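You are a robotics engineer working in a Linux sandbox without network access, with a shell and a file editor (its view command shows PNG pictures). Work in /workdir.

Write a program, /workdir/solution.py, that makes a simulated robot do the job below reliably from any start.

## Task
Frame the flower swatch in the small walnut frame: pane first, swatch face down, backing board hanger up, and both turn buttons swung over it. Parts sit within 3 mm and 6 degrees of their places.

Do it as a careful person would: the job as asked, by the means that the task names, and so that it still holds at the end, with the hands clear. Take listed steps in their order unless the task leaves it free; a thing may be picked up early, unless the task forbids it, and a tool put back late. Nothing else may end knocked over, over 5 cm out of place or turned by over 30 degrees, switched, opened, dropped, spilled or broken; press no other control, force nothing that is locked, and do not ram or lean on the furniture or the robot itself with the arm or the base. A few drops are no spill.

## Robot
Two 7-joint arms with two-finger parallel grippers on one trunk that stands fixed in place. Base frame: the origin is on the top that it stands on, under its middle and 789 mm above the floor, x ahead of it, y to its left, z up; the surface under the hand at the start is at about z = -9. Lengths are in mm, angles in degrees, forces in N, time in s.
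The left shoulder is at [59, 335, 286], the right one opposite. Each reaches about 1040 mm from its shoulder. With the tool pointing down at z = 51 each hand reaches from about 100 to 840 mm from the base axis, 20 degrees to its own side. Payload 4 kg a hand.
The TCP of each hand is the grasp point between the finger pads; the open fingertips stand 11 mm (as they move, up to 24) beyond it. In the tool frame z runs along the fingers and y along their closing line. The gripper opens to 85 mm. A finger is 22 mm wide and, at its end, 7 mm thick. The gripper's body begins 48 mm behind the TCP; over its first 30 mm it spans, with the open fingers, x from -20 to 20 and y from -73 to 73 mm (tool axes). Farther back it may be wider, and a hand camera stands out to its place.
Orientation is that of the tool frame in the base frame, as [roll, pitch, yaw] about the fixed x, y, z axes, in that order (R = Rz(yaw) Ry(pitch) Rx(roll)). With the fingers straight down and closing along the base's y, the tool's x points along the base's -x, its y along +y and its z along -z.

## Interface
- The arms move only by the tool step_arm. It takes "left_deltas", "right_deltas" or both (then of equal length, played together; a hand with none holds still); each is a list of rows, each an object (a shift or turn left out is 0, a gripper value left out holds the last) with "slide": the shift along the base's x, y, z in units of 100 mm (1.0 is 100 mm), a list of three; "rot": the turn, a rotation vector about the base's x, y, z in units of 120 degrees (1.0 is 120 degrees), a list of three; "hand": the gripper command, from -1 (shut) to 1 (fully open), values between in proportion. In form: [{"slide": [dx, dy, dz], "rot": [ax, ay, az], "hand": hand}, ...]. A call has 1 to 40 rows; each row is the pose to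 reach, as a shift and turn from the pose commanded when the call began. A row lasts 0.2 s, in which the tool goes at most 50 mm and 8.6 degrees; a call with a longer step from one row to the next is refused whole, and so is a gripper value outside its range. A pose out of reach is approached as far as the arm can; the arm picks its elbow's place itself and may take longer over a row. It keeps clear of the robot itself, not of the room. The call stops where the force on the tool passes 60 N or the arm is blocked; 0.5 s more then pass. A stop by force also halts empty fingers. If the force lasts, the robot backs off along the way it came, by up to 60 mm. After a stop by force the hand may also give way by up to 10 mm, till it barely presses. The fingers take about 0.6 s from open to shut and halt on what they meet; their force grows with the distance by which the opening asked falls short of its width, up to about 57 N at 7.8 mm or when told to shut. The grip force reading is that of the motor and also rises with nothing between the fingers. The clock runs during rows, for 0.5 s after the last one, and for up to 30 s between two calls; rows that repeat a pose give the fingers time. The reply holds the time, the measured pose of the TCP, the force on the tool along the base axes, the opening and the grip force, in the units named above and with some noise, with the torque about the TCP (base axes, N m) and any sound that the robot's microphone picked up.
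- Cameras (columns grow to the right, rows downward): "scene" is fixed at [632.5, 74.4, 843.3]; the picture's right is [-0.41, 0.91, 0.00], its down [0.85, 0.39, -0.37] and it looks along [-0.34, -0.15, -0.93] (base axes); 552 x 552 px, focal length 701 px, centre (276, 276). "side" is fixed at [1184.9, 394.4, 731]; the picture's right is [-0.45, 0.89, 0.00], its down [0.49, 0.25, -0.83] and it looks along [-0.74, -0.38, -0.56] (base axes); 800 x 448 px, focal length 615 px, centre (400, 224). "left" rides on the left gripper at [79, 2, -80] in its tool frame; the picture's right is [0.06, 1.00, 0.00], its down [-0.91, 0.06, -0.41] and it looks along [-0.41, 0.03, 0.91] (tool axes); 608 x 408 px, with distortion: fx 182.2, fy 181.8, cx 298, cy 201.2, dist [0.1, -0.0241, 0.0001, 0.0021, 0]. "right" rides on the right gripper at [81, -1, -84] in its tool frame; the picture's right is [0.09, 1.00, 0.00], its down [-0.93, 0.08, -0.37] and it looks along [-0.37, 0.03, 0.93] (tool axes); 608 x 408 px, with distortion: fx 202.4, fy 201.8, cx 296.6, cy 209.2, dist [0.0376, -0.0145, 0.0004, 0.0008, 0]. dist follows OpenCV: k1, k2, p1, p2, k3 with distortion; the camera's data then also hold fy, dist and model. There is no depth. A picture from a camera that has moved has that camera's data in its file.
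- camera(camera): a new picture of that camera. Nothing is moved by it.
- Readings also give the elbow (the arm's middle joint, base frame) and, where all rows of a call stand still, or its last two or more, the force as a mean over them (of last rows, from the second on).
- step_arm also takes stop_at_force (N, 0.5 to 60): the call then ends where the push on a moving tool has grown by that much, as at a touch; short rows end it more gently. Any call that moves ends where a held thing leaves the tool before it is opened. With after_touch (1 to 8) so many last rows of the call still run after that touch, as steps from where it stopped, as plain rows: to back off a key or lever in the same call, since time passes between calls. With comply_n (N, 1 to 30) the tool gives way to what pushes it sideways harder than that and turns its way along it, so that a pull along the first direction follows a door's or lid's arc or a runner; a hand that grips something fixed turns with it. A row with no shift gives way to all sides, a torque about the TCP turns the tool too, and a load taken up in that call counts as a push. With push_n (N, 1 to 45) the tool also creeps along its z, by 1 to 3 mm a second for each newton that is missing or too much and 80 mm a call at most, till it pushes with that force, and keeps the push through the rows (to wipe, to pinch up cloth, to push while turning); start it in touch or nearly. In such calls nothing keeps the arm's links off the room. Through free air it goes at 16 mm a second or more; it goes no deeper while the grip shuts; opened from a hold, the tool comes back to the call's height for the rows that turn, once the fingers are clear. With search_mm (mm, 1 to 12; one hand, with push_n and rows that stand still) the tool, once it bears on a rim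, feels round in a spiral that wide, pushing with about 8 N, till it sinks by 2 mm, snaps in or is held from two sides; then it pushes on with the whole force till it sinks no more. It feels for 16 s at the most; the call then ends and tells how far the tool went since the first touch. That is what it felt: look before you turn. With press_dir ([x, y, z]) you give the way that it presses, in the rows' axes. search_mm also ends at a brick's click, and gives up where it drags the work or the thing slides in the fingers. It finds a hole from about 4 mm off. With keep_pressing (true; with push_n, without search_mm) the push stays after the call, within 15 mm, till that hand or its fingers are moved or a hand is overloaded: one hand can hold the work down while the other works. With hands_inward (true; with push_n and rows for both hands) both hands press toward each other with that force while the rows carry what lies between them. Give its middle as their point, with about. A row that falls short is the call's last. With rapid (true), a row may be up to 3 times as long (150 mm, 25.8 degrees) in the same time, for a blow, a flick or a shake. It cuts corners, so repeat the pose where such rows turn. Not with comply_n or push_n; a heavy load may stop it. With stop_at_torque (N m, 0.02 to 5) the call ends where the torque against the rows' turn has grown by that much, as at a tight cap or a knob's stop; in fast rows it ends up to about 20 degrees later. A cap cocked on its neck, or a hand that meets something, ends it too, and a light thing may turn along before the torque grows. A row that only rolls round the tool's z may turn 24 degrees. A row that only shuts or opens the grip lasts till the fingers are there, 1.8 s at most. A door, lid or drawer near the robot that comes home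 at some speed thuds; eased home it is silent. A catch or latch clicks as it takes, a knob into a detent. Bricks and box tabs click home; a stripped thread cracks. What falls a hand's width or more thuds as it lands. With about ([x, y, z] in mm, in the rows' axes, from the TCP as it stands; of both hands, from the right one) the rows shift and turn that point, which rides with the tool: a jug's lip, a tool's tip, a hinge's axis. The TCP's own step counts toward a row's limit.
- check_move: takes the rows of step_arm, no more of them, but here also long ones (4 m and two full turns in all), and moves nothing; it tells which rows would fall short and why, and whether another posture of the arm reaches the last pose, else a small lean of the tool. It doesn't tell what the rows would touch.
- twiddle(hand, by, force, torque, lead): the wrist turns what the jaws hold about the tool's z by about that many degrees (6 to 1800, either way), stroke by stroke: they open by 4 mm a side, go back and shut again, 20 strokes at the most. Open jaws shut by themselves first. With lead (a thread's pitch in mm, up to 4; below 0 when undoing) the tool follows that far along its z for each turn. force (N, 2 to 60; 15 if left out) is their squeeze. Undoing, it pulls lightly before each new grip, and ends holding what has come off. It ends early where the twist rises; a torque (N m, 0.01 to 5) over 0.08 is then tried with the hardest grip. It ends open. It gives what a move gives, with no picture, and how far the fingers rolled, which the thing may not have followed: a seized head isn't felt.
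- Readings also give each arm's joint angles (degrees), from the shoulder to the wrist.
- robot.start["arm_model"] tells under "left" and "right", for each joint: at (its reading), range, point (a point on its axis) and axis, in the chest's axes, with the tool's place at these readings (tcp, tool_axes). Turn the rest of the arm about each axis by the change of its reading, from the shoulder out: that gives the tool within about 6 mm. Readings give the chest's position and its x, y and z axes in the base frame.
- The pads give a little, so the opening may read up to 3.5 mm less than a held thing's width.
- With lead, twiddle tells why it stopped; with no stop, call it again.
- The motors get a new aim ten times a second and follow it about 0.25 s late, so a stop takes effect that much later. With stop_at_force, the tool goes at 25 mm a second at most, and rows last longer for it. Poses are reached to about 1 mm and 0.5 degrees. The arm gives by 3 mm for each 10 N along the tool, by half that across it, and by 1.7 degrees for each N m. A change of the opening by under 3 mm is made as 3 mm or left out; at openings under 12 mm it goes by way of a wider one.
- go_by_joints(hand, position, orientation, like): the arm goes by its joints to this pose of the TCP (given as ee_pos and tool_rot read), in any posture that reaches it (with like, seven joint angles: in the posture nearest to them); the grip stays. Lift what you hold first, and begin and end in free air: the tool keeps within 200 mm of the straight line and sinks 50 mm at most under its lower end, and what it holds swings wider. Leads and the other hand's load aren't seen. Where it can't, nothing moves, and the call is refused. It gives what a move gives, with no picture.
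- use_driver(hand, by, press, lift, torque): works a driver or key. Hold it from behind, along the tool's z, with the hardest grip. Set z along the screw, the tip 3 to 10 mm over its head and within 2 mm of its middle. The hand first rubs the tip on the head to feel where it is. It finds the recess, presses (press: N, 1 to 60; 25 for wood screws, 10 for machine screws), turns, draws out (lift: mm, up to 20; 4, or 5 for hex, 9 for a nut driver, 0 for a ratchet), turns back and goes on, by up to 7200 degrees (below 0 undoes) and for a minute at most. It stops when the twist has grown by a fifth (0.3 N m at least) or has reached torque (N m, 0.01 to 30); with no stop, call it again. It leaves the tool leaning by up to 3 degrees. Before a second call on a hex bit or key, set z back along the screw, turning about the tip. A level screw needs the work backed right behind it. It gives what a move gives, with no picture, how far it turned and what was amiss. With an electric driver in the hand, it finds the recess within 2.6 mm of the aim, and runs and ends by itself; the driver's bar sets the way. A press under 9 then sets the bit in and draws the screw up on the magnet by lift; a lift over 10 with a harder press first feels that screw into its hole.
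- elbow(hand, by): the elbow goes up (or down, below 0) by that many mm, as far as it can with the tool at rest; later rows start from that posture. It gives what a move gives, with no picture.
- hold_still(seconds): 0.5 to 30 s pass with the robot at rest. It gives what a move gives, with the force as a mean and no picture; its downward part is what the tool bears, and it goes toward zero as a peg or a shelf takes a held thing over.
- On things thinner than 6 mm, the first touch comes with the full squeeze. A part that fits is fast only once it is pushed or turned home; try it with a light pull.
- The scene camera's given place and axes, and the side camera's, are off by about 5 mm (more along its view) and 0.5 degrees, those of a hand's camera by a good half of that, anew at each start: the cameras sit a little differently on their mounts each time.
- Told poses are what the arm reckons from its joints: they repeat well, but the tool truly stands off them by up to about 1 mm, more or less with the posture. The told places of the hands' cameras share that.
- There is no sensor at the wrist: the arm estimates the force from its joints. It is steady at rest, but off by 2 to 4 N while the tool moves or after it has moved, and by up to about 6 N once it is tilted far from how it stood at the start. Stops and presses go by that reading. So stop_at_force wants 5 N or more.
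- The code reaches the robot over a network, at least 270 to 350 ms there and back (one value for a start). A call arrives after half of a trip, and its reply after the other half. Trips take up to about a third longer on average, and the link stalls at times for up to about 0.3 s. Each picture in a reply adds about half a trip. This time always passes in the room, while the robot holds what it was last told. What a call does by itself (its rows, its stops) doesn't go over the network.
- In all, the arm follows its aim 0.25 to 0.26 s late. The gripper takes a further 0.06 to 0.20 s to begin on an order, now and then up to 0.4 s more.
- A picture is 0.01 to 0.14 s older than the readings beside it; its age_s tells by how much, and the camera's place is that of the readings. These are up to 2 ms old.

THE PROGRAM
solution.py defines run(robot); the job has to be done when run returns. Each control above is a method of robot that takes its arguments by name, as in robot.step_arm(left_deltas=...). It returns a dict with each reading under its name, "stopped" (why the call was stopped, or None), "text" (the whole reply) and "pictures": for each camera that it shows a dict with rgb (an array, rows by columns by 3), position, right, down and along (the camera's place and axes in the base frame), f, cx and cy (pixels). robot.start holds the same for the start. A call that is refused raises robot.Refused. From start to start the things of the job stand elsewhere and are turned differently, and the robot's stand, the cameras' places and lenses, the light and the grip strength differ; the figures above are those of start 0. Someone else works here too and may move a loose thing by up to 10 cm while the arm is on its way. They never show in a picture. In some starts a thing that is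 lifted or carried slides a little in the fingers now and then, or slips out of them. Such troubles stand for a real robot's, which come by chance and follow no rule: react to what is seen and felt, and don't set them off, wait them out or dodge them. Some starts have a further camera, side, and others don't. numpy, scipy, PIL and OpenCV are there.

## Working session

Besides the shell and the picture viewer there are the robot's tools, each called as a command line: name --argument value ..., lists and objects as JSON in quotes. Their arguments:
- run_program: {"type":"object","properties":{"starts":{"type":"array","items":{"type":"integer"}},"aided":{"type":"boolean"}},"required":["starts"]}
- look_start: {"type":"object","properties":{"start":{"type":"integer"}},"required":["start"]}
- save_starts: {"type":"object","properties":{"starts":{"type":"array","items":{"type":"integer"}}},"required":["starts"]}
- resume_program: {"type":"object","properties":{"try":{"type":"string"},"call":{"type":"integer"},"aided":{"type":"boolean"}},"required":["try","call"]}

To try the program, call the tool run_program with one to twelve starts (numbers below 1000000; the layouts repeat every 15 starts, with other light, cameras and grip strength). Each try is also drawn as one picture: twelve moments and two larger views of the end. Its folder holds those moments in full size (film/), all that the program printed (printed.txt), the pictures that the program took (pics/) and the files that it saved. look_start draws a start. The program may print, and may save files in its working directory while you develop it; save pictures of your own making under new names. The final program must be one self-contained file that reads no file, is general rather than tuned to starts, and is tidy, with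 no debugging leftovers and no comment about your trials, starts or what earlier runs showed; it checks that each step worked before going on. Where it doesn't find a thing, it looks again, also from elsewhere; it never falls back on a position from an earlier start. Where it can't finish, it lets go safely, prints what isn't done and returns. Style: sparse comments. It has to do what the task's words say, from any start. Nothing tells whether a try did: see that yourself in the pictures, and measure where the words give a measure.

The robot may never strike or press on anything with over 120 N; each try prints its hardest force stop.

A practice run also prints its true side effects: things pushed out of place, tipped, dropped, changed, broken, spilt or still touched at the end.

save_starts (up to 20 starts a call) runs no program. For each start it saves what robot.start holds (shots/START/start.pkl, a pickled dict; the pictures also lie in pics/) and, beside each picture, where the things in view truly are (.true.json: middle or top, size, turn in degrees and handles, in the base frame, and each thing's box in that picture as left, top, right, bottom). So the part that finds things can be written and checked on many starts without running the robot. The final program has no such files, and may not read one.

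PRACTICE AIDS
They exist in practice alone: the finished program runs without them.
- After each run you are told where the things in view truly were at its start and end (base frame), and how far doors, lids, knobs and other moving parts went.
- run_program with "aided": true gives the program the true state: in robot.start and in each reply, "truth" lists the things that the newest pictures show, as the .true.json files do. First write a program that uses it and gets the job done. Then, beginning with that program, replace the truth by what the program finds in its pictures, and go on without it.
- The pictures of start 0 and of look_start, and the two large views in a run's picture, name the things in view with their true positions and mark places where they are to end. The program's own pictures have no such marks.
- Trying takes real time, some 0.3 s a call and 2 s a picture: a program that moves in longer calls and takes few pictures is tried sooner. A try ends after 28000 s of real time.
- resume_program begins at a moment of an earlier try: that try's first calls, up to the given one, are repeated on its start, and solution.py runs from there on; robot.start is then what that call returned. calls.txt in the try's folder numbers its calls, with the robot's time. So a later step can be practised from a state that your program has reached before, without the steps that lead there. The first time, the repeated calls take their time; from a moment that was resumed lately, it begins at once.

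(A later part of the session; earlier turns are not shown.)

```bash
cd /workdir/dev && cp ../solution.py final_v2.py && cat strip.py && python3 strip.py '034_*'
```

```text
import sys,glob,json,os,numpy as np,cv2
sys.path.insert(0,'/workdir/dev')
import importlib.util
spec=importlib.util.spec_from_file_location('s','/workdir/dev/final_v1.py'); S=importlib.util.module_from_spec(spec); spec.loader.exec_module(S)
rows=[]
NC=14
for d in sorted(sum([glob.glob('../runs/'+p) for p in sys.argv[1:]],[])):
    pics=[]
    for j in sorted(glob.glob(d+'/pics/*.json'),key=lambda s:int(os.path.basename(s).split('_')[0])):
        if 'true' in j or not ('left' in j or 'right' in j): continue
        p=json.load(open(j)); p['rgb']=cv2.imread(j[:-5]+'.png')[...,::-1]; p['n']=os.path.basename(j)[:-5]; pics.append(p)
    V=[S.View(p) for p in pics]
    a,b=V[-2:]
    mid=(S.pos(a.pose)+S.pos(b.pose))/2
    best=None
    for z in (4,12):
      for pose,scale in S.spot('frame',a,np.array([*mid[:2],z]),160,[0.93,0.99,1.05],3):
        f=S.fit(S.SHAPES['frame'],pose,scale,[a,b],[4,4,8,0,0,4,4]); r=S.rating('frame',f,[a,b])
        if best is None or r>best[0]: best=(r,f)
    F=best[1].pose
    g=S.apply(F,S.patch((110,150),0,(88,120))[:,[1,0,2]]).reshape(120,88,3)
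    tiles=[]
    for k in range(9,len(V)-1):
        v,w=V[k],V[k+1]
        e=S.pos(v.pose)-S.pos(F)
        if abs(S.norm(S.pos(v.pose)-S.pos(w.pose))-90)<3 and v.sees(S.apply(F,S.patch((80,50),0,(2,2)))).all() and S.norm(e[:2])<210:
            px=v.project(g).astype(np.float32)
            t=cv2.remap(np.ascontiguousarray(pics[k]['rgb'][...,::-1]),px,None,cv2.INTER_LINEAR)
            cv2.putText(t,pics[k]['n'][:3],(2,10),0,.35,(0,255,255),1); tiles.append(t)
    if len(tiles)>NC: tiles=[tiles[int(round(i))] for i in np.linspace(0,len(tiles)-1,NC)]
    lab=np.zeros((120,50,3),np.uint8); cv2.putText(lab,d.split('start')[-1],(2,60),0,.45,(255,255,255),1)
    rows.append(np.hstack([lab]+tiles+[np.zeros((120,88,3),np.uint8)]*(NC-len(tiles))))
cv2.imwrite('/tmp/s.png',np.vstack(rows))
```

View /tmp/s.png

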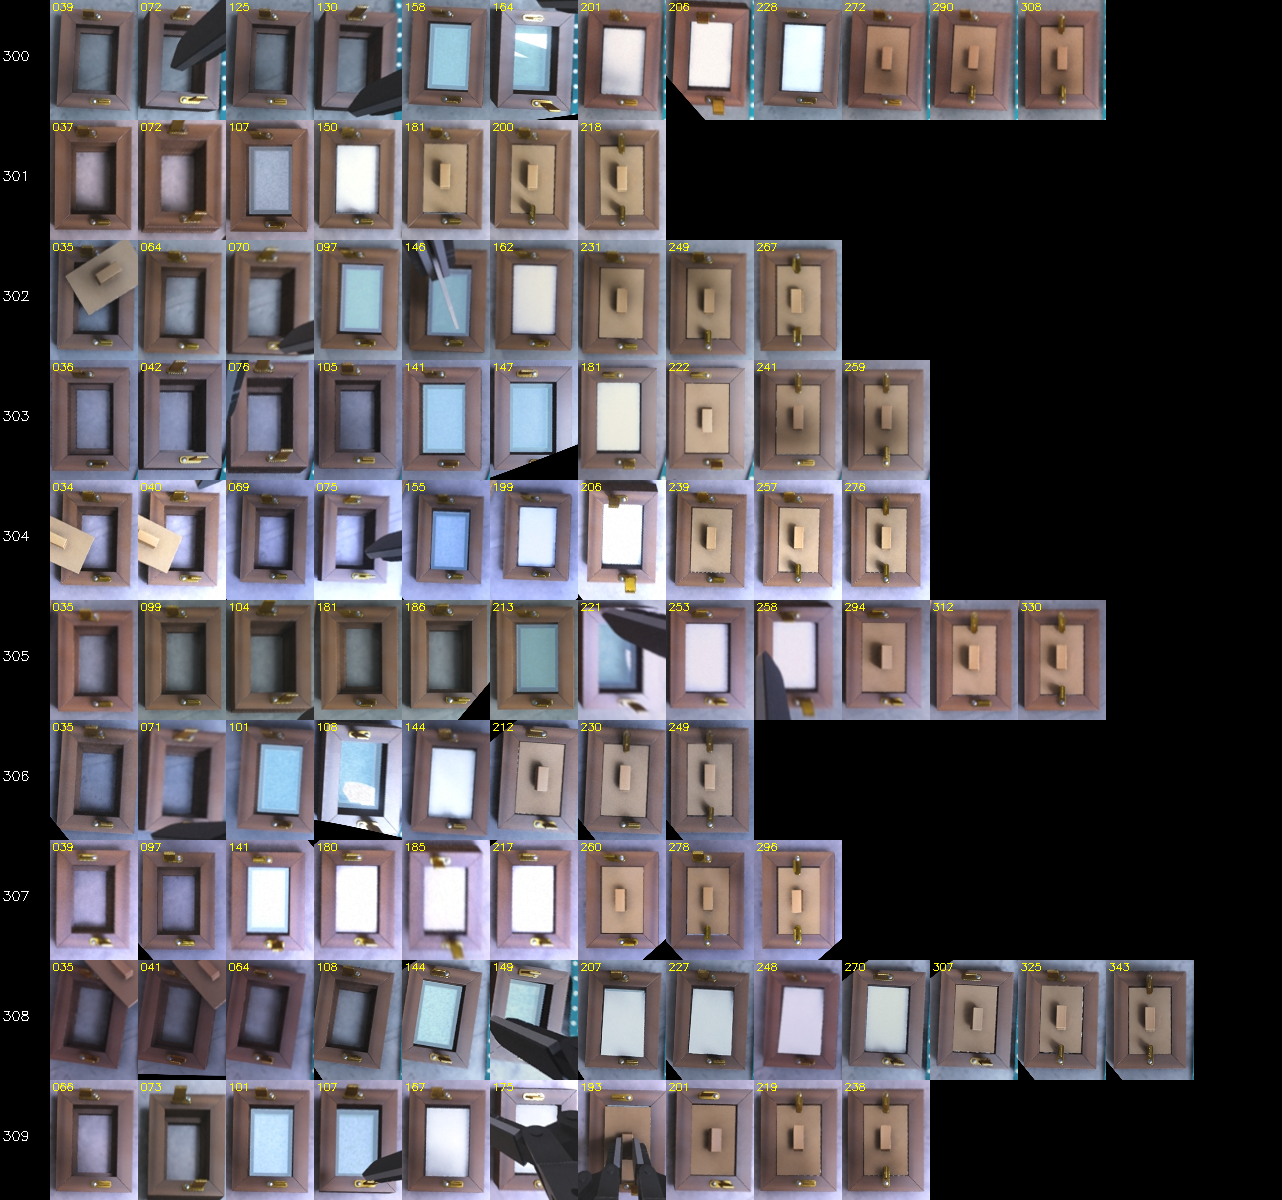

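run_program --starts '[310,311,312,313,314,325,326,327,328,329,339,344]'

```text
start 310: the program ran to its end; ended at 394 s after 190 calls; force stops 0; side effects: none; picture: runs/035_start310/film.png
truly, at the start (base frame, mm): small walnut frame middle [341.0, -26.0, 5.0], turned 33.0 degrees; acrylic pane middle [466.0, -104.0, 15.0], turned 118.0 degrees; flower swatch middle [308.0, -184.0, 15.0], turned 117.0 degrees; backing board middle [431.0, -151.0, 22.0], turned 47.0 degrees; right turn button middle [382.0, 13.0, 17.0], turned to 0.0 degrees (shut 90.0, open 0.0); left turn button middle [301.0, -65.0, 17.0], turned to 0.0 degrees (shut 90.0, open 0.0); small canvas middle [189.0, 157.0, 6.0], turned 35.0 degrees; teal dotted cotton middle [189.0, 157.0, -1.0], its own corners [[154.0, -34.0, -1.0], [377.0, 120.0, -1.0], [225.0, 344.0, -1.0], [2.0, 191.0, -1.0]], 100% lying open; ribbed rest middle [386.0, -144.0, 6.0], turned 27.0 degrees
truly, at the end (base frame, mm): small walnut frame middle [341.0, -26.0, 5.0], turned 35.0 degrees; acrylic pane middle [341.0, -27.0, 4.0], turned -145.0 degrees; flower swatch middle [341.0, -26.0, 6.0], turned -145.0 degrees; backing board middle [341.0, -27.0, 15.0], turned 35.0 degrees; small canvas middle [189.0, 157.0, 6.0], turned 35.0 degrees; teal dotted cotton middle [189.0, 157.0, -1.0], its own corners [[154.0, -34.0, -1.0], [377.0, 120.0, -1.0], [225.0, 344.0, -1.0], [2.0, 191.0, -1.0]], 100% lying open; sponge middle [127.0, 440.0, 15.0]; ribbed rest middle [382.0, -146.0, 6.0], turned 27.0 degrees; right turn button middle [377.0, -1.0, 17.0], turned to 88.9 degrees (shut 90.0, open 0.0)
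truly, parts that move: right turn button turns from 90 (shut) to 0 (open) degrees: 0 at the start, 0 to 88.9 on the way, 88.9 at the end; left turn button turns from 90 (shut) to 0 (open) degrees: 0 at the start, 0 to 89.1 on the way, 89.1 at the end
The swatch is framed.

start 311: the program ran to its end; ended at 433 s after 209 calls; force stops 0; side effects: none; picture: runs/035_start311/film.png
truly, at the start (base frame, mm): small walnut frame middle [389.0, 51.0, 5.0], turned 53.0 degrees; acrylic pane middle [503.0, -55.0, 17.0], turned -57.0 degrees; flower swatch middle [361.0, -154.0, 17.0], turned 126.0 degrees; backing board middle [407.0, 19.0, 18.0], turned -104.0 degrees; right turn button middle [411.0, 97.0, 16.0], turned to 0.0 degrees (shut 90.0, open 0.0); ribbed rest middle [430.0, -103.0, 7.0], turned 36.0 degrees; pen pot middle [229.0, -254.0, 48.0], turned -73.0 degrees; left turn button middle [367.0, 5.0, 16.0], turned to 0.0 degrees (shut 90.0, open 0.0); small canvas middle [229.0, 187.0, 8.0], turned 40.0 degrees; teal dotted cotton middle [229.0, 187.0, -1.0], its own corners [[211.0, -6.0, -1.0], [420.0, 166.0, -1.0], [249.0, 377.0, -1.0], [40.0, 205.0, 0.0]], 100% lying open
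truly, at the end (base frame, mm): small walnut frame middle [388.0, 50.0, 5.0], turned 55.0 degrees; acrylic pane middle [387.0, 50.0, 4.0], turned 56.0 degrees; flower swatch middle [386.0, 49.0, 6.0], turned -124.0 degrees; backing board middle [388.0, 50.0, 14.0], turned -124.0 degrees; pen pot middle [229.0, -254.0, 48.0], turned -73.0 degrees; right turn button middle [410.0, 83.0, 16.0], turned to 89.5 degrees (shut 90.0, open 0.0); small canvas middle [229.0, 187.0, 8.0], turned 40.0 degrees; teal dotted cotton middle [229.0, 187.0, -1.0], its own corners [[211.0, -6.0, -1.0], [420.0, 166.0, -1.0], [249.0, 377.0, -1.0], [40.0, 205.0, 0.0]], 100% lying open; sponge middle [171.0, 467.0, 15.0]; left turn button middle [365.0, 16.0, 16.0], turned to 88.4 degrees (shut 90.0, open 0.0)
truly, parts that move: right turn button turns from 90 (shut) to 0 (open) degrees: 0 at the start, 0 to 89.7 on the way, 89.5 at the end; left turn button turns from 90 (shut) to 0 (open) degrees: 0 at the start, 0 to 88.4 on the way, 88.4 at the end
The swatch is framed.

start 312: the program ran to its end; ended at 492 s after 233 calls; force stops 0; side effects: none; picture: runs/035_start312/film.png
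truly, at the start (base frame, mm): small walnut frame middle [357.0, -200.0, -3.0], turned 12.0 degrees; acrylic pane middle [420.0, -307.0, 8.0], turned -88.0 degrees; flower swatch middle [231.0, -334.0, 9.0], turned 98.0 degrees; backing board middle [294.0, -170.0, 11.0], turned 93.0 degrees; right turn button middle [407.0, -179.0, 8.0], turned to 0.0 degrees (shut 90.0, open 0.0); small canvas middle [260.0, 18.0, -1.0], turned 14.0 degrees; teal dotted cotton middle [260.0, 19.0, -10.0], its own corners [[158.0, -146.0, -10.0], [421.0, -84.0, -10.0], [360.0, 180.0, -10.0], [97.0, 118.0, -9.0]], 100% lying open; left turn button middle [307.0, -221.0, 8.0], turned to 0.0 degrees (shut 90.0, open 0.0); ribbed rest middle [325.0, -322.0, -1.0], turned 8.0 degrees; sponge middle [298.0, 302.0, 6.0]
truly, at the end (base frame, mm): small walnut frame middle [357.0, -201.0, -3.0], turned 12.0 degrees; acrylic pane middle [357.0, -201.0, -5.0], turned -167.0 degrees; flower swatch middle [358.0, -201.0, -2.0], turned 13.0 degrees; backing board middle [356.0, -201.0, 6.0], turned 13.0 degrees; sponge middle [298.0, 302.0, 6.0]; ribbed rest middle [325.0, -321.0, -1.0], turned 8.0 degrees
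truly, parts that move: right turn button turns from 90 (shut) to 0 (open) degrees: 0 at the start, 0 to 89.7 on the way, 89.7 at the end; left turn button turns from 90 (shut) to 0 (open) degrees: 0 at the start, 0 to 89.9 on the way, 89.7 at the end
Trying again: a pose was out of reach
The swatch is framed.

start 313: the program ran to its end; ended at 496 s after 249 calls; force stops 0; side effects: none; picture: runs/035_start313/film.png
truly, at the start (base frame, mm): small walnut frame middle [308.0, -204.0, 5.0], turned -22.0 degrees; acrylic pane middle [362.0, -340.0, 15.0], turned -111.0 degrees; flower swatch middle [189.0, -321.0, 15.0], turned 84.0 degrees; backing board middle [312.0, -285.0, 20.0], turned -38.0 degrees; right turn button middle [357.0, -213.0, 15.0], turned to 0.0 degrees (shut 90.0, open 0.0); small canvas middle [283.0, 20.0, 6.0], turned 6.0 degrees; teal dotted cotton middle [284.0, 20.0, -1.0], its own corners [[161.0, -130.0, -1.0], [430.0, -103.0, -1.0], [405.0, 167.0, -1.0], [136.0, 140.0, -1.0]], 100% lying open; left turn button middle [258.0, -194.0, 15.0], turned to 0.0 degrees (shut 90.0, open 0.0); sponge middle [392.0, 222.0, 15.0]; ribbed rest middle [276.0, -331.0, 6.0], turned -6.0 degrees
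truly, at the end (base frame, mm): small walnut frame middle [310.0, -204.0, 5.0], turned -20.0 degrees; acrylic pane middle [310.0, -204.0, 3.0], turned -20.0 degrees; flower swatch middle [310.0, -204.0, 5.0], turned -20.0 degrees; backing board middle [310.0, -204.0, 13.0], turned -19.0 degrees; sponge middle [392.0, 222.0, 15.0]; ribbed rest middle [272.0, -330.0, 6.0], turned -6.0 degrees; right turn button middle [347.0, -218.0, 15.0], turned to 89.2 degrees (shut 90.0, open 0.0); small canvas middle [283.0, 20.0, 6.0], turned 6.0 degrees
truly, parts that move: right turn button turns from 90 (shut) to 0 (open) degrees: 0 at the start, 0 to 89.2 on the way, 89.2 at the end; left turn button turns from 90 (shut) to 0 (open) degrees: 0 at the start, 0 to 88.8 on the way, 88.5 at the end
The swatch is framed.

start 314: the program ran to its end; ended at 803 s after 356 calls; force stops 0; side effects: none; picture: runs/035_start314/film.png
truly, at the start (base frame, mm): small walnut frame middle [204.0, -288.0, 0.0], turned -18.0 degrees; acrylic pane middle [362.0, -455.0, 9.0], turned 104.0 degrees; flower swatch middle [172.0, -457.0, 10.0], turned 92.0 degrees; backing board middle [234.0, -207.0, 14.0], turned 27.0 degrees; pen pot middle [431.0, -66.0, 42.0], turned 136.0 degrees; glue bottle middle [406.0, -299.0, 80.0], turned 126.0 degrees; teal dotted cotton middle [294.0, -104.0, -7.0], its own corners [[155.0, -241.0, -7.0], [426.0, -242.0, -7.0], [429.0, 29.0, -7.0], [159.0, 31.0, -7.0]], 100% lying open; ribbed rest middle [266.0, -453.0, 1.0], turned 2.0 degrees; small canvas middle [250.0, -67.0, 1.0], turned -1.0 degrees; sponge middle [404.0, 142.0, 9.0]; right turn button middle [255.0, -294.0, 10.0], turned to 0.0 degrees (shut 90.0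, open 0.0); left turn button middle [154.0, -282.0, 10.0], turned to 0.0 degrees (shut 90.0, open 0.0)
truly, at the end (base frame, mm): small walnut frame middle [236.0, -278.0, 0.0], turned -8.0 degrees; acrylic pane middle [235.0, -278.0, -2.0], turned -9.0 degrees; flower swatch middle [235.0, -279.0, 0.0], turned 172.0 degrees; backing board middle [235.0, -279.0, 8.0], turned 172.0 degrees; sponge middle [404.0, 142.0, 9.0]; ribbed rest middle [264.0, -454.0, 1.0], turned 2.0 degrees
truly, parts that move: right turn button turns from 90 (shut) to 0 (open) degrees: 0 at the start, 0 to 88.6 on the way, 88.6 at the end; left turn button turns from 90 (shut) to 0 (open) degrees: 0 at the start, 0 to 91.1 on the way, 91.1 at the end
The swatch is framed.

start 325: the program ran to its end; ended at 552 s after 279 calls; force stops 0; side effects: none; picture: runs/035_start325/film.png
truly, at the start (base frame, mm): small walnut frame middle [341.0, -26.0, 5.0], turned 33.0 degrees; acrylic pane middle [466.0, -104.0, 15.0], turned 118.0 degrees; flower swatch middle [308.0, -184.0, 15.0], turned 117.0 degrees; backing board middle [431.0, -151.0, 22.0], turned 47.0 degrees; right turn button middle [382.0, 13.0, 17.0], turned to 0.0 degrees (shut 90.0, open 0.0); ribbed rest middle [386.0, -144.0, 6.0], turned 27.0 degrees; left turn button middle [301.0, -65.0, 17.0], turned to 0.0 degrees (shut 90.0, open 0.0); small canvas middle [189.0, 157.0, 6.0], turned 35.0 degrees; teal dotted cotton middle [189.0, 157.0, -1.0], its own corners [[154.0, -34.0, -1.0], [377.0, 120.0, -1.0], [225.0, 344.0, -1.0], [2.0, 191.0, -1.0]], 100% lying open
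truly, at the end (base frame, mm): small walnut frame middle [340.0, -30.0, 5.0], turned 40.0 degrees; acrylic pane middle [340.0, -30.0, 4.0], turned -140.0 degrees; flower swatch middle [340.0, -29.0, 6.0], turned -141.0 degrees; backing board middle [340.0, -30.0, 15.0], turned 40.0 degrees; small canvas middle [189.0, 157.0, 6.0], turned 35.0 degrees; ribbed rest middle [366.0, -156.0, 6.0], turned 28.0 degrees; teal dotted cotton middle [189.0, 157.0, -1.0], its own corners [[154.0, -34.0, -1.0], [377.0, 120.0, -1.0], [225.0, 344.0, -1.0], [2.0, 191.0, -1.0]], 100% lying open; sponge middle [127.0, 440.0, 15.0]; right turn button middle [374.0, -1.0, 17.0], turned to 89.7 degrees (shut 90.0, open 0.0)
truly, parts that move: right turn button turns from 90 (shut) to 0 (open) degrees: 0 at the start, 0 to 89.7 on the way, 89.7 at the end; left turn button turns from 90 (shut) to 0 (open) degrees: 0 at the start, 0 to 89.7 on the way, 89.7 at the end
Trying again: stopped in row 2 (left hand): the held thing left the tool; the commanded pose is now the measured one
Trying again: the swatch is not between the fingers
The swatch is framed.

start 326: the program ran to its end; ended at 487 s after 233 calls; force stops 0; side effects: none; picture: runs/035_start326/film.png
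truly, at the start (base frame, mm): small walnut frame middle [389.0, 51.0, 5.0], turned 53.0 degrees; acrylic pane middle [503.0, -55.0, 17.0], turned -57.0 degrees; flower swatch middle [361.0, -154.0, 17.0], turned 126.0 degrees; backing board middle [407.0, 19.0, 18.0], turned -104.0 degrees; right turn button middle [411.0, 97.0, 16.0], turned to 0.0 degrees (shut 90.0, open 0.0); left turn button middle [367.0, 5.0, 16.0], turned to 0.0 degrees (shut 90.0, open 0.0); small canvas middle [229.0, 187.0, 8.0], turned 40.0 degrees; ribbed rest middle [430.0, -103.0, 7.0], turned 36.0 degrees; teal dotted cotton middle [229.0, 187.0, -1.0], its own corners [[211.0, -6.0, -1.0], [420.0, 166.0, -1.0], [249.0, 377.0, -1.0], [40.0, 205.0, 0.0]], 100% lying open; pen pot middle [229.0, -254.0, 48.0], turned -73.0 degrees
truly, at the end (base frame, mm): small walnut frame middle [387.0, 53.0, 5.0], turned 56.0 degrees; acrylic pane middle [387.0, 53.0, 4.0], turned -124.0 degrees; flower swatch middle [387.0, 54.0, 6.0], turned -124.0 degrees; backing board middle [387.0, 53.0, 14.0], turned -123.0 degrees; pen pot middle [229.0, -254.0, 48.0], turned -73.0 degrees; right turn button middle [410.0, 87.0, 16.0], turned to 89.9 degrees (shut 90.0, open 0.0); small canvas middle [229.0, 187.0, 8.0], turned 40.0 degrees; teal dotted cotton middle [229.0, 187.0, -1.0], its own corners [[211.0, -6.0, -1.0], [420.0, 166.0, -1.0], [249.0, 377.0, -1.0], [40.0, 205.0, 0.0]], 100% lying open; sponge middle [171.0, 467.0, 15.0]; left turn button middle [365.0, 20.0, 16.0], turned to 90.0 degrees (shut 90.0, open 0.0)
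truly, parts that move: right turn button turns from 90 (shut) to 0 (open) degrees: 0 at the start, 0 to 89.9 on the way, 89.9 at the end; left turn button turns from 90 (shut) to 0 (open) degrees: 0 at the start, 0 to 90 on the way, 90 at the end
The swatch is framed.

start 327: the program ran to its end; ended at 538 s after 275 calls; force stops 0; side effects: none; picture: runs/035_start327/film.png
truly, at the start (base frame, mm): small walnut frame middle [357.0, -200.0, -3.0], turned 12.0 degrees; acrylic pane middle [420.0, -307.0, 8.0], turned -88.0 degrees; flower swatch middle [231.0, -334.0, 9.0], turned 98.0 degrees; backing board middle [294.0, -170.0, 11.0], turned 93.0 degrees; right turn button middle [407.0, -179.0, 8.0], turned to 0.0 degrees (shut 90.0, open 0.0); left turn button middle [307.0, -221.0, 8.0], turned to 0.0 degrees (shut 90.0, open 0.0); small canvas middle [260.0, 18.0, -1.0], turned 14.0 degrees; teal dotted cotton middle [260.0, 19.0, -10.0], its own corners [[158.0, -146.0, -10.0], [421.0, -84.0, -10.0], [360.0, 180.0, -10.0], [97.0, 118.0, -9.0]], 100% lying open; ribbed rest middle [325.0, -322.0, -1.0], turned 8.0 degrees
truly, at the end (base frame, mm): small walnut frame middle [357.0, -206.0, -3.0], turned 19.0 degrees; acrylic pane middle [356.0, -207.0, -5.0], turned 20.0 degrees; flower swatch middle [356.0, -206.0, -2.0], turned 19.0 degrees; backing board middle [356.0, -207.0, 6.0], turned 20.0 degrees; sponge middle [298.0, 302.0, 6.0]; ribbed rest middle [323.0, -322.0, -1.0], turned 8.0 degrees; left turn button middle [316.0, -221.0, 8.0], turned to 87.5 degrees (shut 90.0, open 0.0)
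truly, parts that move: right turn button turns from 90 (shut) to 0 (open) degrees: 0 at the start, 0 to 89.4 on the way, 89.4 at the end; left turn button turns from 90 (shut) to 0 (open) degrees: 0 at the start, 0 to 87.7 on the way, 87.5 at the end
The swatch is framed.

start 328: the program ran to its end; ended at 571 s after 284 calls; force stops 0; side effects: none; picture: runs/035_start328/film.png
truly, at the start (base frame, mm): small walnut frame middle [308.0, -204.0, 5.0], turned -22.0 degrees; acrylic pane middle [362.0, -340.0, 15.0], turned -111.0 degrees; flower swatch middle [189.0, -321.0, 15.0], turned 84.0 degrees; backing board middle [312.0, -285.0, 20.0], turned -38.0 degrees; right turn button middle [357.0, -213.0, 15.0], turned to 0.0 degrees (shut 90.0, open 0.0); small canvas middle [283.0, 20.0, 6.0], turned 6.0 degrees; teal dotted cotton middle [284.0, 20.0, -1.0], its own corners [[161.0, -130.0, -1.0], [430.0, -103.0, -1.0], [405.0, 167.0, -1.0], [136.0, 140.0, -1.0]], 100% lying open; left turn button middle [258.0, -194.0, 15.0], turned to 0.0 degrees (shut 90.0, open 0.0); ribbed rest middle [276.0, -331.0, 6.0], turned -6.0 degrees; sponge middle [392.0, 222.0, 15.0]
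truly, at the end (base frame, mm): small walnut frame middle [313.0, -204.0, 5.0], turned -23.0 degrees; acrylic pane middle [313.0, -203.0, 3.0], turned -23.0 degrees; flower swatch middle [313.0, -203.0, 5.0], turned -22.0 degrees; backing board middle [313.0, -203.0, 13.0], turned -22.0 degrees; ribbed rest middle [274.0, -331.0, 6.0], turned -6.0 degrees; right turn button middle [349.0, -219.0, 15.0], turned to 90.2 degrees (shut 90.0, open 0.0); small canvas middle [283.0, 20.0, 6.0], turned 6.0 degrees
truly, parts that move: right turn button turns from 90 (shut) to 0 (open) degrees: 0 at the start, 0 to 93.6 on the way, 90.2 at the end; left turn button turns from 90 (shut) to 0 (open) degrees: 0 at the start, 0 to 88.2 on the way, 88.2 at the end
Trying again: the swatch is not between the fingers
The swatch is framed.

start 329: the program ran to its end; ended at 644 s after 298 calls; force stops 0; side effects: none; picture: runs/035_start329/film.png
truly, at the start (base frame, mm): small walnut frame middle [204.0, -288.0, 0.0], turned -18.0 degrees; acrylic pane middle [362.0, -455.0, 9.0], turned 104.0 degrees; flower swatch middle [172.0, -457.0, 10.0], turned 92.0 degrees; backing board middle [234.0, -207.0, 14.0], turned 27.0 degrees; pen pot middle [431.0, -66.0, 42.0], turned 136.0 degrees; glue bottle middle [406.0, -299.0, 80.0], turned 126.0 degrees; teal dotted cotton middle [294.0, -104.0, -7.0], its own corners [[155.0, -241.0, -7.0], [426.0, -242.0, -7.0], [429.0, 29.0, -7.0], [159.0, 31.0, -7.0]], 100% lying open; small canvas middle [250.0, -67.0, 1.0], turned -1.0 degrees; ribbed rest middle [266.0, -453.0, 1.0], turned 2.0 degrees; sponge middle [404.0, 142.0, 9.0]; right turn button middle [255.0, -294.0, 10.0], turned to 0.0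 degrees (shut 90.0, open 0.0); left turn button middle [154.0, -282.0, 10.0], turned to 0.0 degrees (shut 90.0, open 0.0)
truly, at the end (base frame, mm): small walnut frame middle [241.0, -280.0, 0.0], turned -11.0 degrees; acrylic pane middle [240.0, -280.0, -2.0], turned -10.0 degrees; flower swatch middle [240.0, -281.0, 0.0], turned 169.0 degrees; backing board middle [240.0, -280.0, 8.0], turned -11.0 degrees; sponge middle [404.0, 142.0, 9.0]; ribbed rest middle [264.0, -454.0, 1.0], turned 2.0 degrees
truly, parts that move: right turn button turns from 90 (shut) to 0 (open) degrees: 0 at the start, 0 to 88.4 on the way, 88.4 at the end; left turn button turns from 90 (shut) to 0 (open) degrees: 0 at the start, 0 to 87 on the way, 87 at the end
The swatch is framed.

start 339: the program ran to its end; ended at 427 s after 192 calls; force stops 0; side effects: none; picture: runs/035_start339/film.png
truly, at the start (base frame, mm): small walnut frame middle [250.0, -216.0, 1.0], turned 10.0 degrees; acrylic pane middle [459.0, -295.0, 12.0], turned -67.0 degrees; flower swatch middle [284.0, -325.0, 12.0], turned 100.0 degrees; backing board middle [199.0, -377.0, 1.0], turned -96.0 degrees; glue bottle middle [439.0, -120.0, 82.0], turned 114.0 degrees; ribbed rest middle [373.0, -309.0, 2.0], turned 10.0 degrees; right turn button middle [302.0, -196.0, 13.0], turned to 0.0 degrees (shut 90.0, open 0.0); small canvas middle [277.0, 17.0, 3.0], turned 14.0 degrees; teal dotted cotton middle [277.0, 17.0, -6.0], its own corners [[177.0, -149.0, -6.0], [440.0, -84.0, -6.0], [376.0, 180.0, -6.0], [114.0, 114.0, -5.0]], 100% lying open; left turn button middle [198.0, -235.0, 13.0], turned to 0.0 degrees (shut 90.0, open 0.0)
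truly, at the end (base frame, mm): small walnut frame middle [249.0, -215.0, 1.0], turned 9.0 degrees; acrylic pane middle [249.0, -215.0, -1.0], turned 9.0 degrees; flower swatch middle [249.0, -215.0, 2.0], turned -171.0 degrees; backing board middle [249.0, -216.0, 11.0], turned -171.0 degrees; sponge middle [305.0, 234.0, 10.0]
truly, parts that move: right turn button turns from 90 (shut) to 0 (open) degrees: 0 at the start, 0 to 91.1 on the way, 90.9 at the end; left turn button turns from 90 (shut) to 0 (open) degrees: 0 at the start, 0 to 89.2 on the way, 89.2 at the end
The swatch is framed.

start 344: the program ran to its end; ended at 673 s after 307 calls; force stops 0; side effects: none; picture: runs/035_start344/film.png
truly, at the start (base frame, mm): small walnut frame middle [204.0, -288.0, 0.0], turned -18.0 degrees; acrylic pane middle [362.0, -455.0, 9.0], turned 104.0 degrees; flower swatch middle [172.0, -457.0, 10.0], turned 92.0 degrees; backing board middle [234.0, -207.0, 14.0], turned 27.0 degrees; glue bottle middle [406.0, -299.0, 80.0], turned 126.0 degrees; pen pot middle [431.0, -66.0, 42.0], turned 136.0 degrees; ribbed rest middle [266.0, -453.0, 1.0], turned 2.0 degrees; right turn button middle [255.0, -294.0, 10.0], turned to 0.0 degrees (shut 90.0, open 0.0); sponge middle [404.0, 142.0, 9.0]; teal dotted cotton middle [294.0, -104.0, -7.0], its own corners [[155.0, -241.0, -7.0], [426.0, -242.0, -7.0], [429.0, 29.0, -7.0], [159.0, 31.0, -7.0]], 100% lying open; small canvas middle [250.0, -67.0, 1.0], turned -1.0 degrees; left turn button middle [154.0, -282.0, 10.0], turned to 0.0 degrees (shut 90.0, open 0.0)
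truly, at the end (base frame, mm): small walnut frame middle [237.0, -283.0, 0.0], turned -8.0 degrees; acrylic pane middle [238.0, -282.0, -2.0], turned -8.0 degrees; flower swatch middle [238.0, -282.0, 0.0], turned 172.0 degrees; backing board middle [238.0, -282.0, 8.0], turned -8.0 degrees; sponge middle [404.0, 142.0, 9.0]; ribbed rest middle [266.0, -453.0, 1.0], turned 2.0 degrees
truly, parts that move: right turn button turns from 90 (shut) to 0 (open) degrees: 0 at the start, 0 to 87.7 on the way, 87.7 at the end; left turn button turns from 90 (shut) to 0 (open) degrees: 0 at the start, 0 to 88.7 on the way, 88.7 at the end
The swatch is framed.
```

```bash
cd /workdir/dev && python3 strip.py '035_*' && ls ../runs/034_start307/pics | grep png | tr '\n' ' ' ; cat mont.py
```

```text
000_left.png 000_right.png 000_scene.png 000_side.png 005_scene.png 009_left.png 011_left.png 014_left.png 016_left.png 019_left.png 021_left.png 024_left.png 026_left.png 029_left.png 031_left.png 039_left.png 041_left.png 045_left.png 047_left.png 052_left.png 055_left.png 057_left.png 060_left.png 062_left.png 064_left.png 067_left.png 069_left.png 072_left.png 074_left.png 079_left.png 088_left.png 094_scene.png 097_right.png 100_right.png 103_right.png 106_right.png 112_left.png 121_left.png 128_left.png 135_left.png 141_left.png 144_left.png 147_left.png 149_left.png 154_left.png 165_left.png 180_left.png 182_left.png 185_left.png 188_left.png 192_left.png 201_left.png 208_left.png 217_left.png 219_left.png 222_left.png 224_left.png 230_right.png 238_right.png 246_right.png 252_right.png 260_right.png 262_right.png 266_right.png 278_right.png 280_right.png 284_right.png 296_right.png 298_right.png import sys,pickle,numpy as np,cv2
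L=pickle.load(open(sys.argv[1]+'/log.pkl','rb'))
idx=eval(sys.argv[2]); nc=int(sys.argv[3]) if len(sys.argv)>3 else 3
ims=[]
for i in idx:
    im=np.ascontiguousarray(L[i]['pic']['rgb'][...,::-1]); 
    if im.shape[:2]!=(408,608):
        s=min(408/im.shape[0],608/im.shape[1]); t=cv2.resize(im,None,fx=s,fy=s); im=np.zeros((408,608,3),np.uint8); im[:t.shape[0],:t.shape[1]]=t
    cv2.putText(im,f"{i} {L[i]['cam']} {L[i]['tag']}",(5,15),0,.5,(0,255,255),1); ims.append(im)
while len(ims)%nc: ims.append(ims[0]*0)
cv2.imwrite('/tmp/m.png',np.vstack([np.hstack(ims[k:k+nc]) for k in range(0,len(ims),nc)]))
```

View /tmp/s.png

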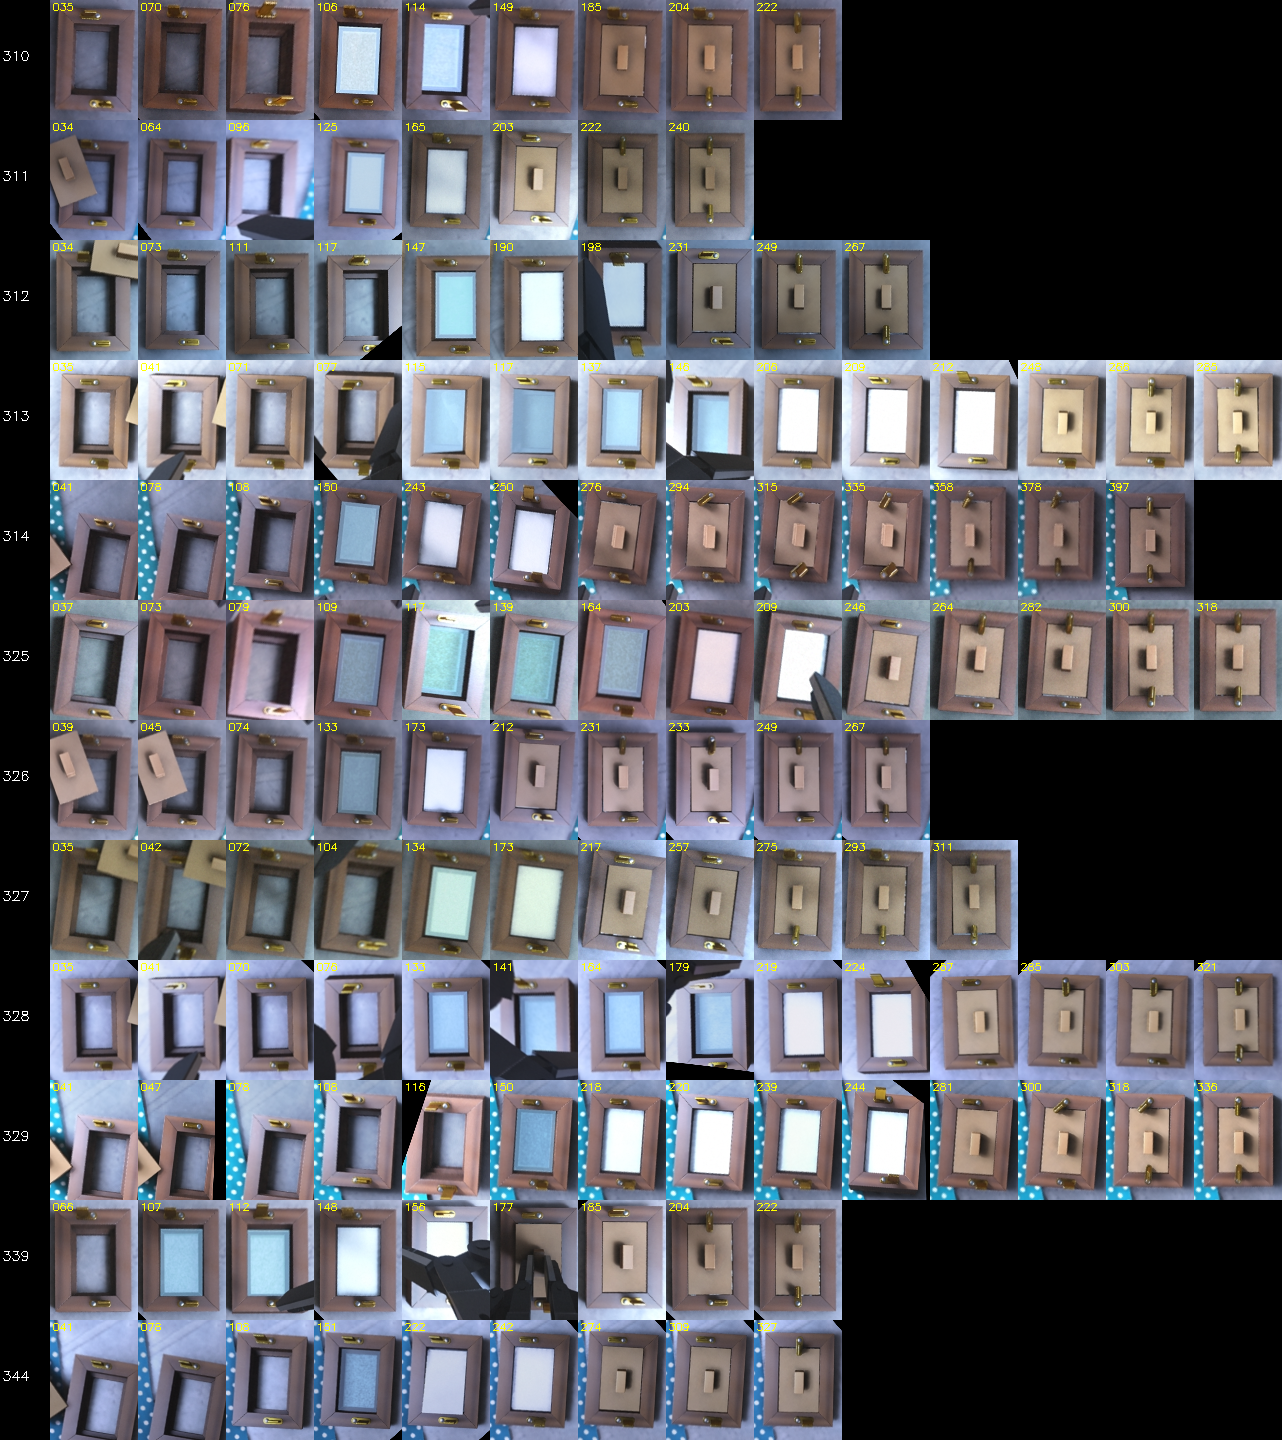

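View /workdir/runs/034_start307/film.png

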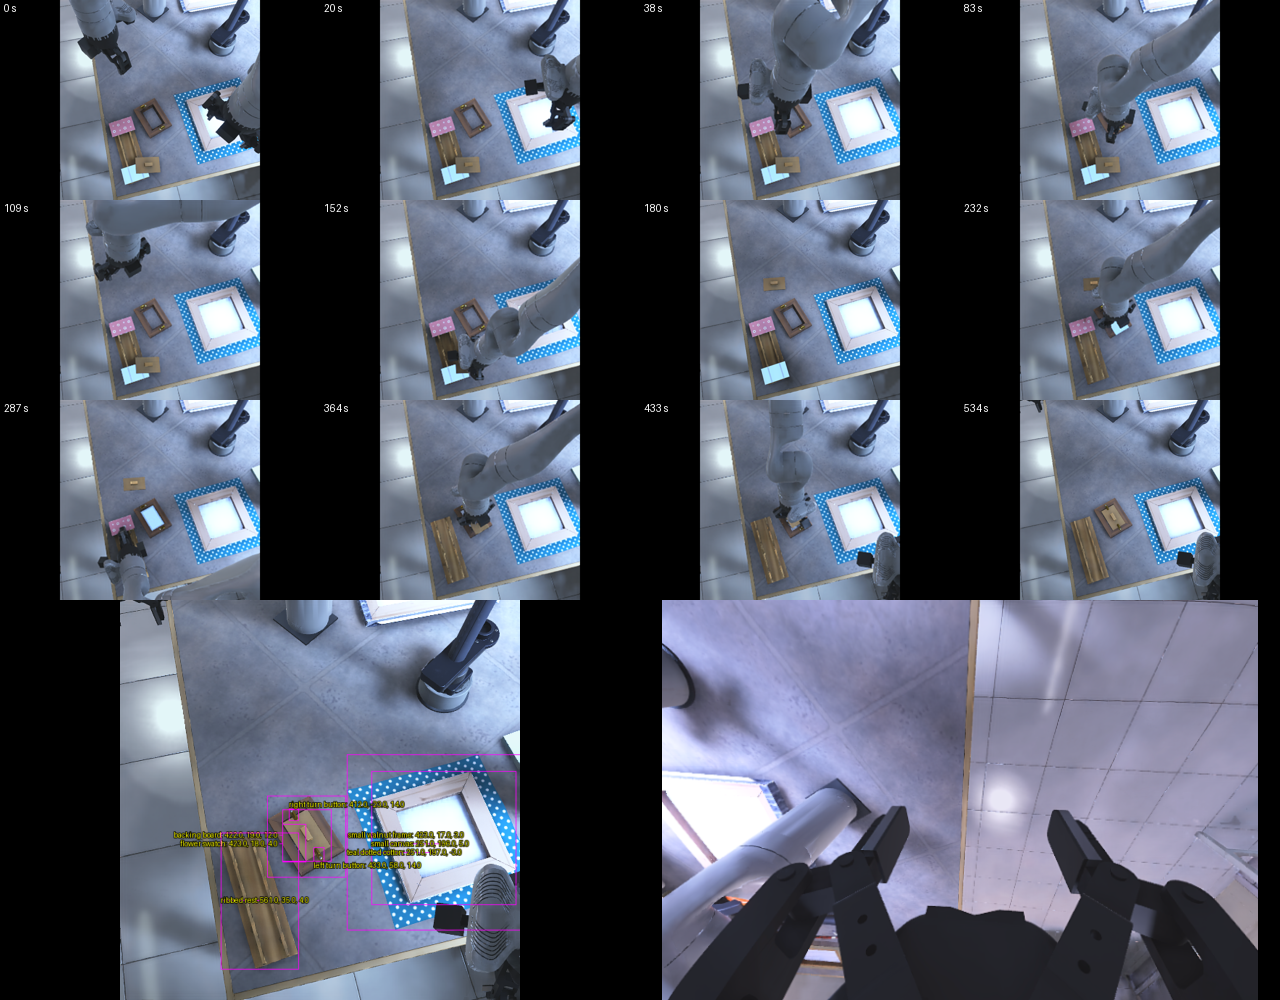

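```bash
cd /workdir/dev && cat > mp.py <<'E'
import sys,glob,numpy as np,cv2
ims=[]
for spec in sys.argv[2:]:
    run,ids=spec.split(':')
    d=glob.glob('../runs/'+run)[0]
    for i in ids.split(','):
        f=glob.glob(f'{d}/pics/{int(i):03d}_*.png')[0]
        im=cv2.imread(f)
        if im.shape[:2]!=(408,608):
            s=min(408/im.shape[0],608/im.shape[1]); t=cv2.resize(im,None,fx=s,fy=s); im=np.zeros((408,608,3),np.uint8); im[:t.shape[0],:t.shape[1]]=t
        cv2.putText(im,d.split('/')[-1]+' '+f.split('/')[-1],(5,15),0,.5,(0,255,255),1); ims.append(im)
nc=int(sys.argv[1])
while len(ims)%nc: ims.append(ims[0]*0)
cv2.imwrite('/tmp/m.png',np.vstack([np.hstack(ims[k:k+nc]) for k in range(0,len(ims),nc)]))
E
ls ../runs/035_start313/pics | grep png | tr '\n' ' '; python3 mp.py 3 034_start307:147,182,224 035_start313:145,208,212
```

```text
000_left.png 000_right.png 000_scene.png 000_side.png 005_scene.png 009_left.png 011_left.png 014_left.png 016_left.png 019_left.png 021_left.png 024_left.png 026_left.png 029_left.png 031_left.png 035_left.png 038_left.png 041_left.png 044_left.png 049_left.png 058_left.png 066_scene.png 071_left.png 073_left.png 077_left.png 079_left.png 084_left.png 093_left.png 102_left.png 108_left.png 115_left.png 117_left.png 137_left.png 139_left.png 146_left.png 148_left.png 154_right.png 156_right.png 159_right.png 161_right.png 163_right.png 165_right.png 167_right.png 170_right.png 172_right.png 174_right.png 179_right.png 191_right.png 206_left.png 209_left.png 212_left.png 214_left.png 218_left.png 227_left.png 234_left.png 241_left.png 248_left.png 250_left.png 255_left.png 266_left.png 269_left.png 273_left.png 285_left.png 287_left.png Traceback (most recent call last):
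  File "/workdir/dev/mp.py", line 7, in <module>
    f=glob.glob(f'{d}/pics/{int(i):03d}_*.png')[0]
      ~~~~~~~~~~~~~~~~~~~~~~~~~~~~~~~~~~~~~~~~~^^^
IndexError: list index out of range
```

View /tmp/m.png

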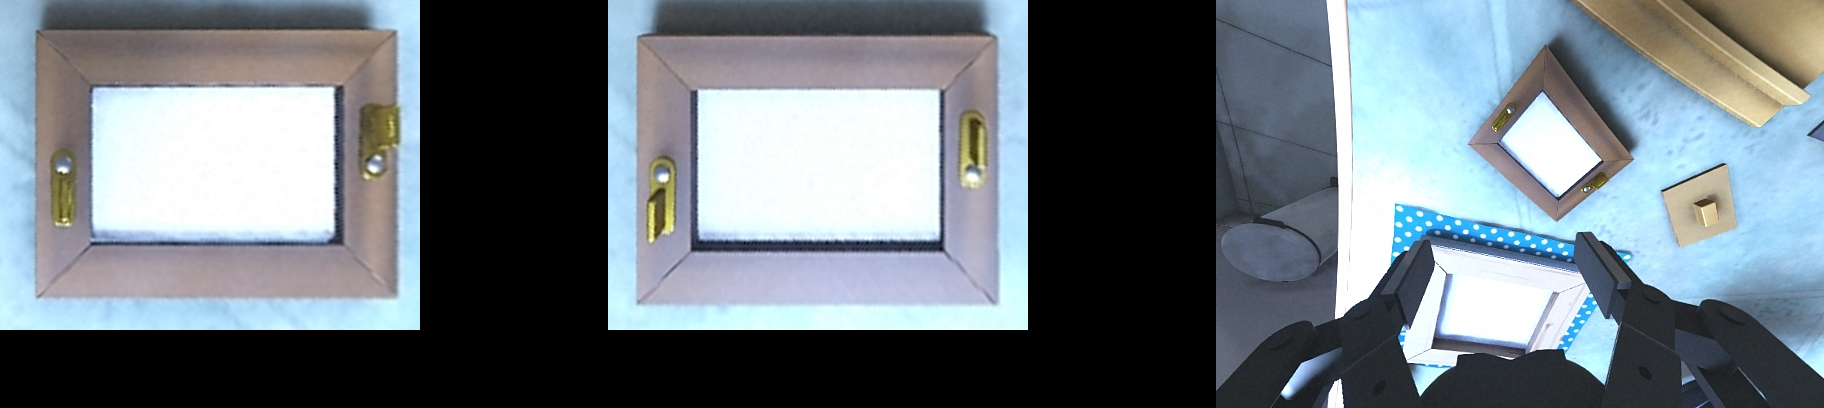

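```bash
cd /workdir/dev && python3 mp.py 3 034_start307:147,182,224 035_start313:146,209,212
```

```text
(no output)
```

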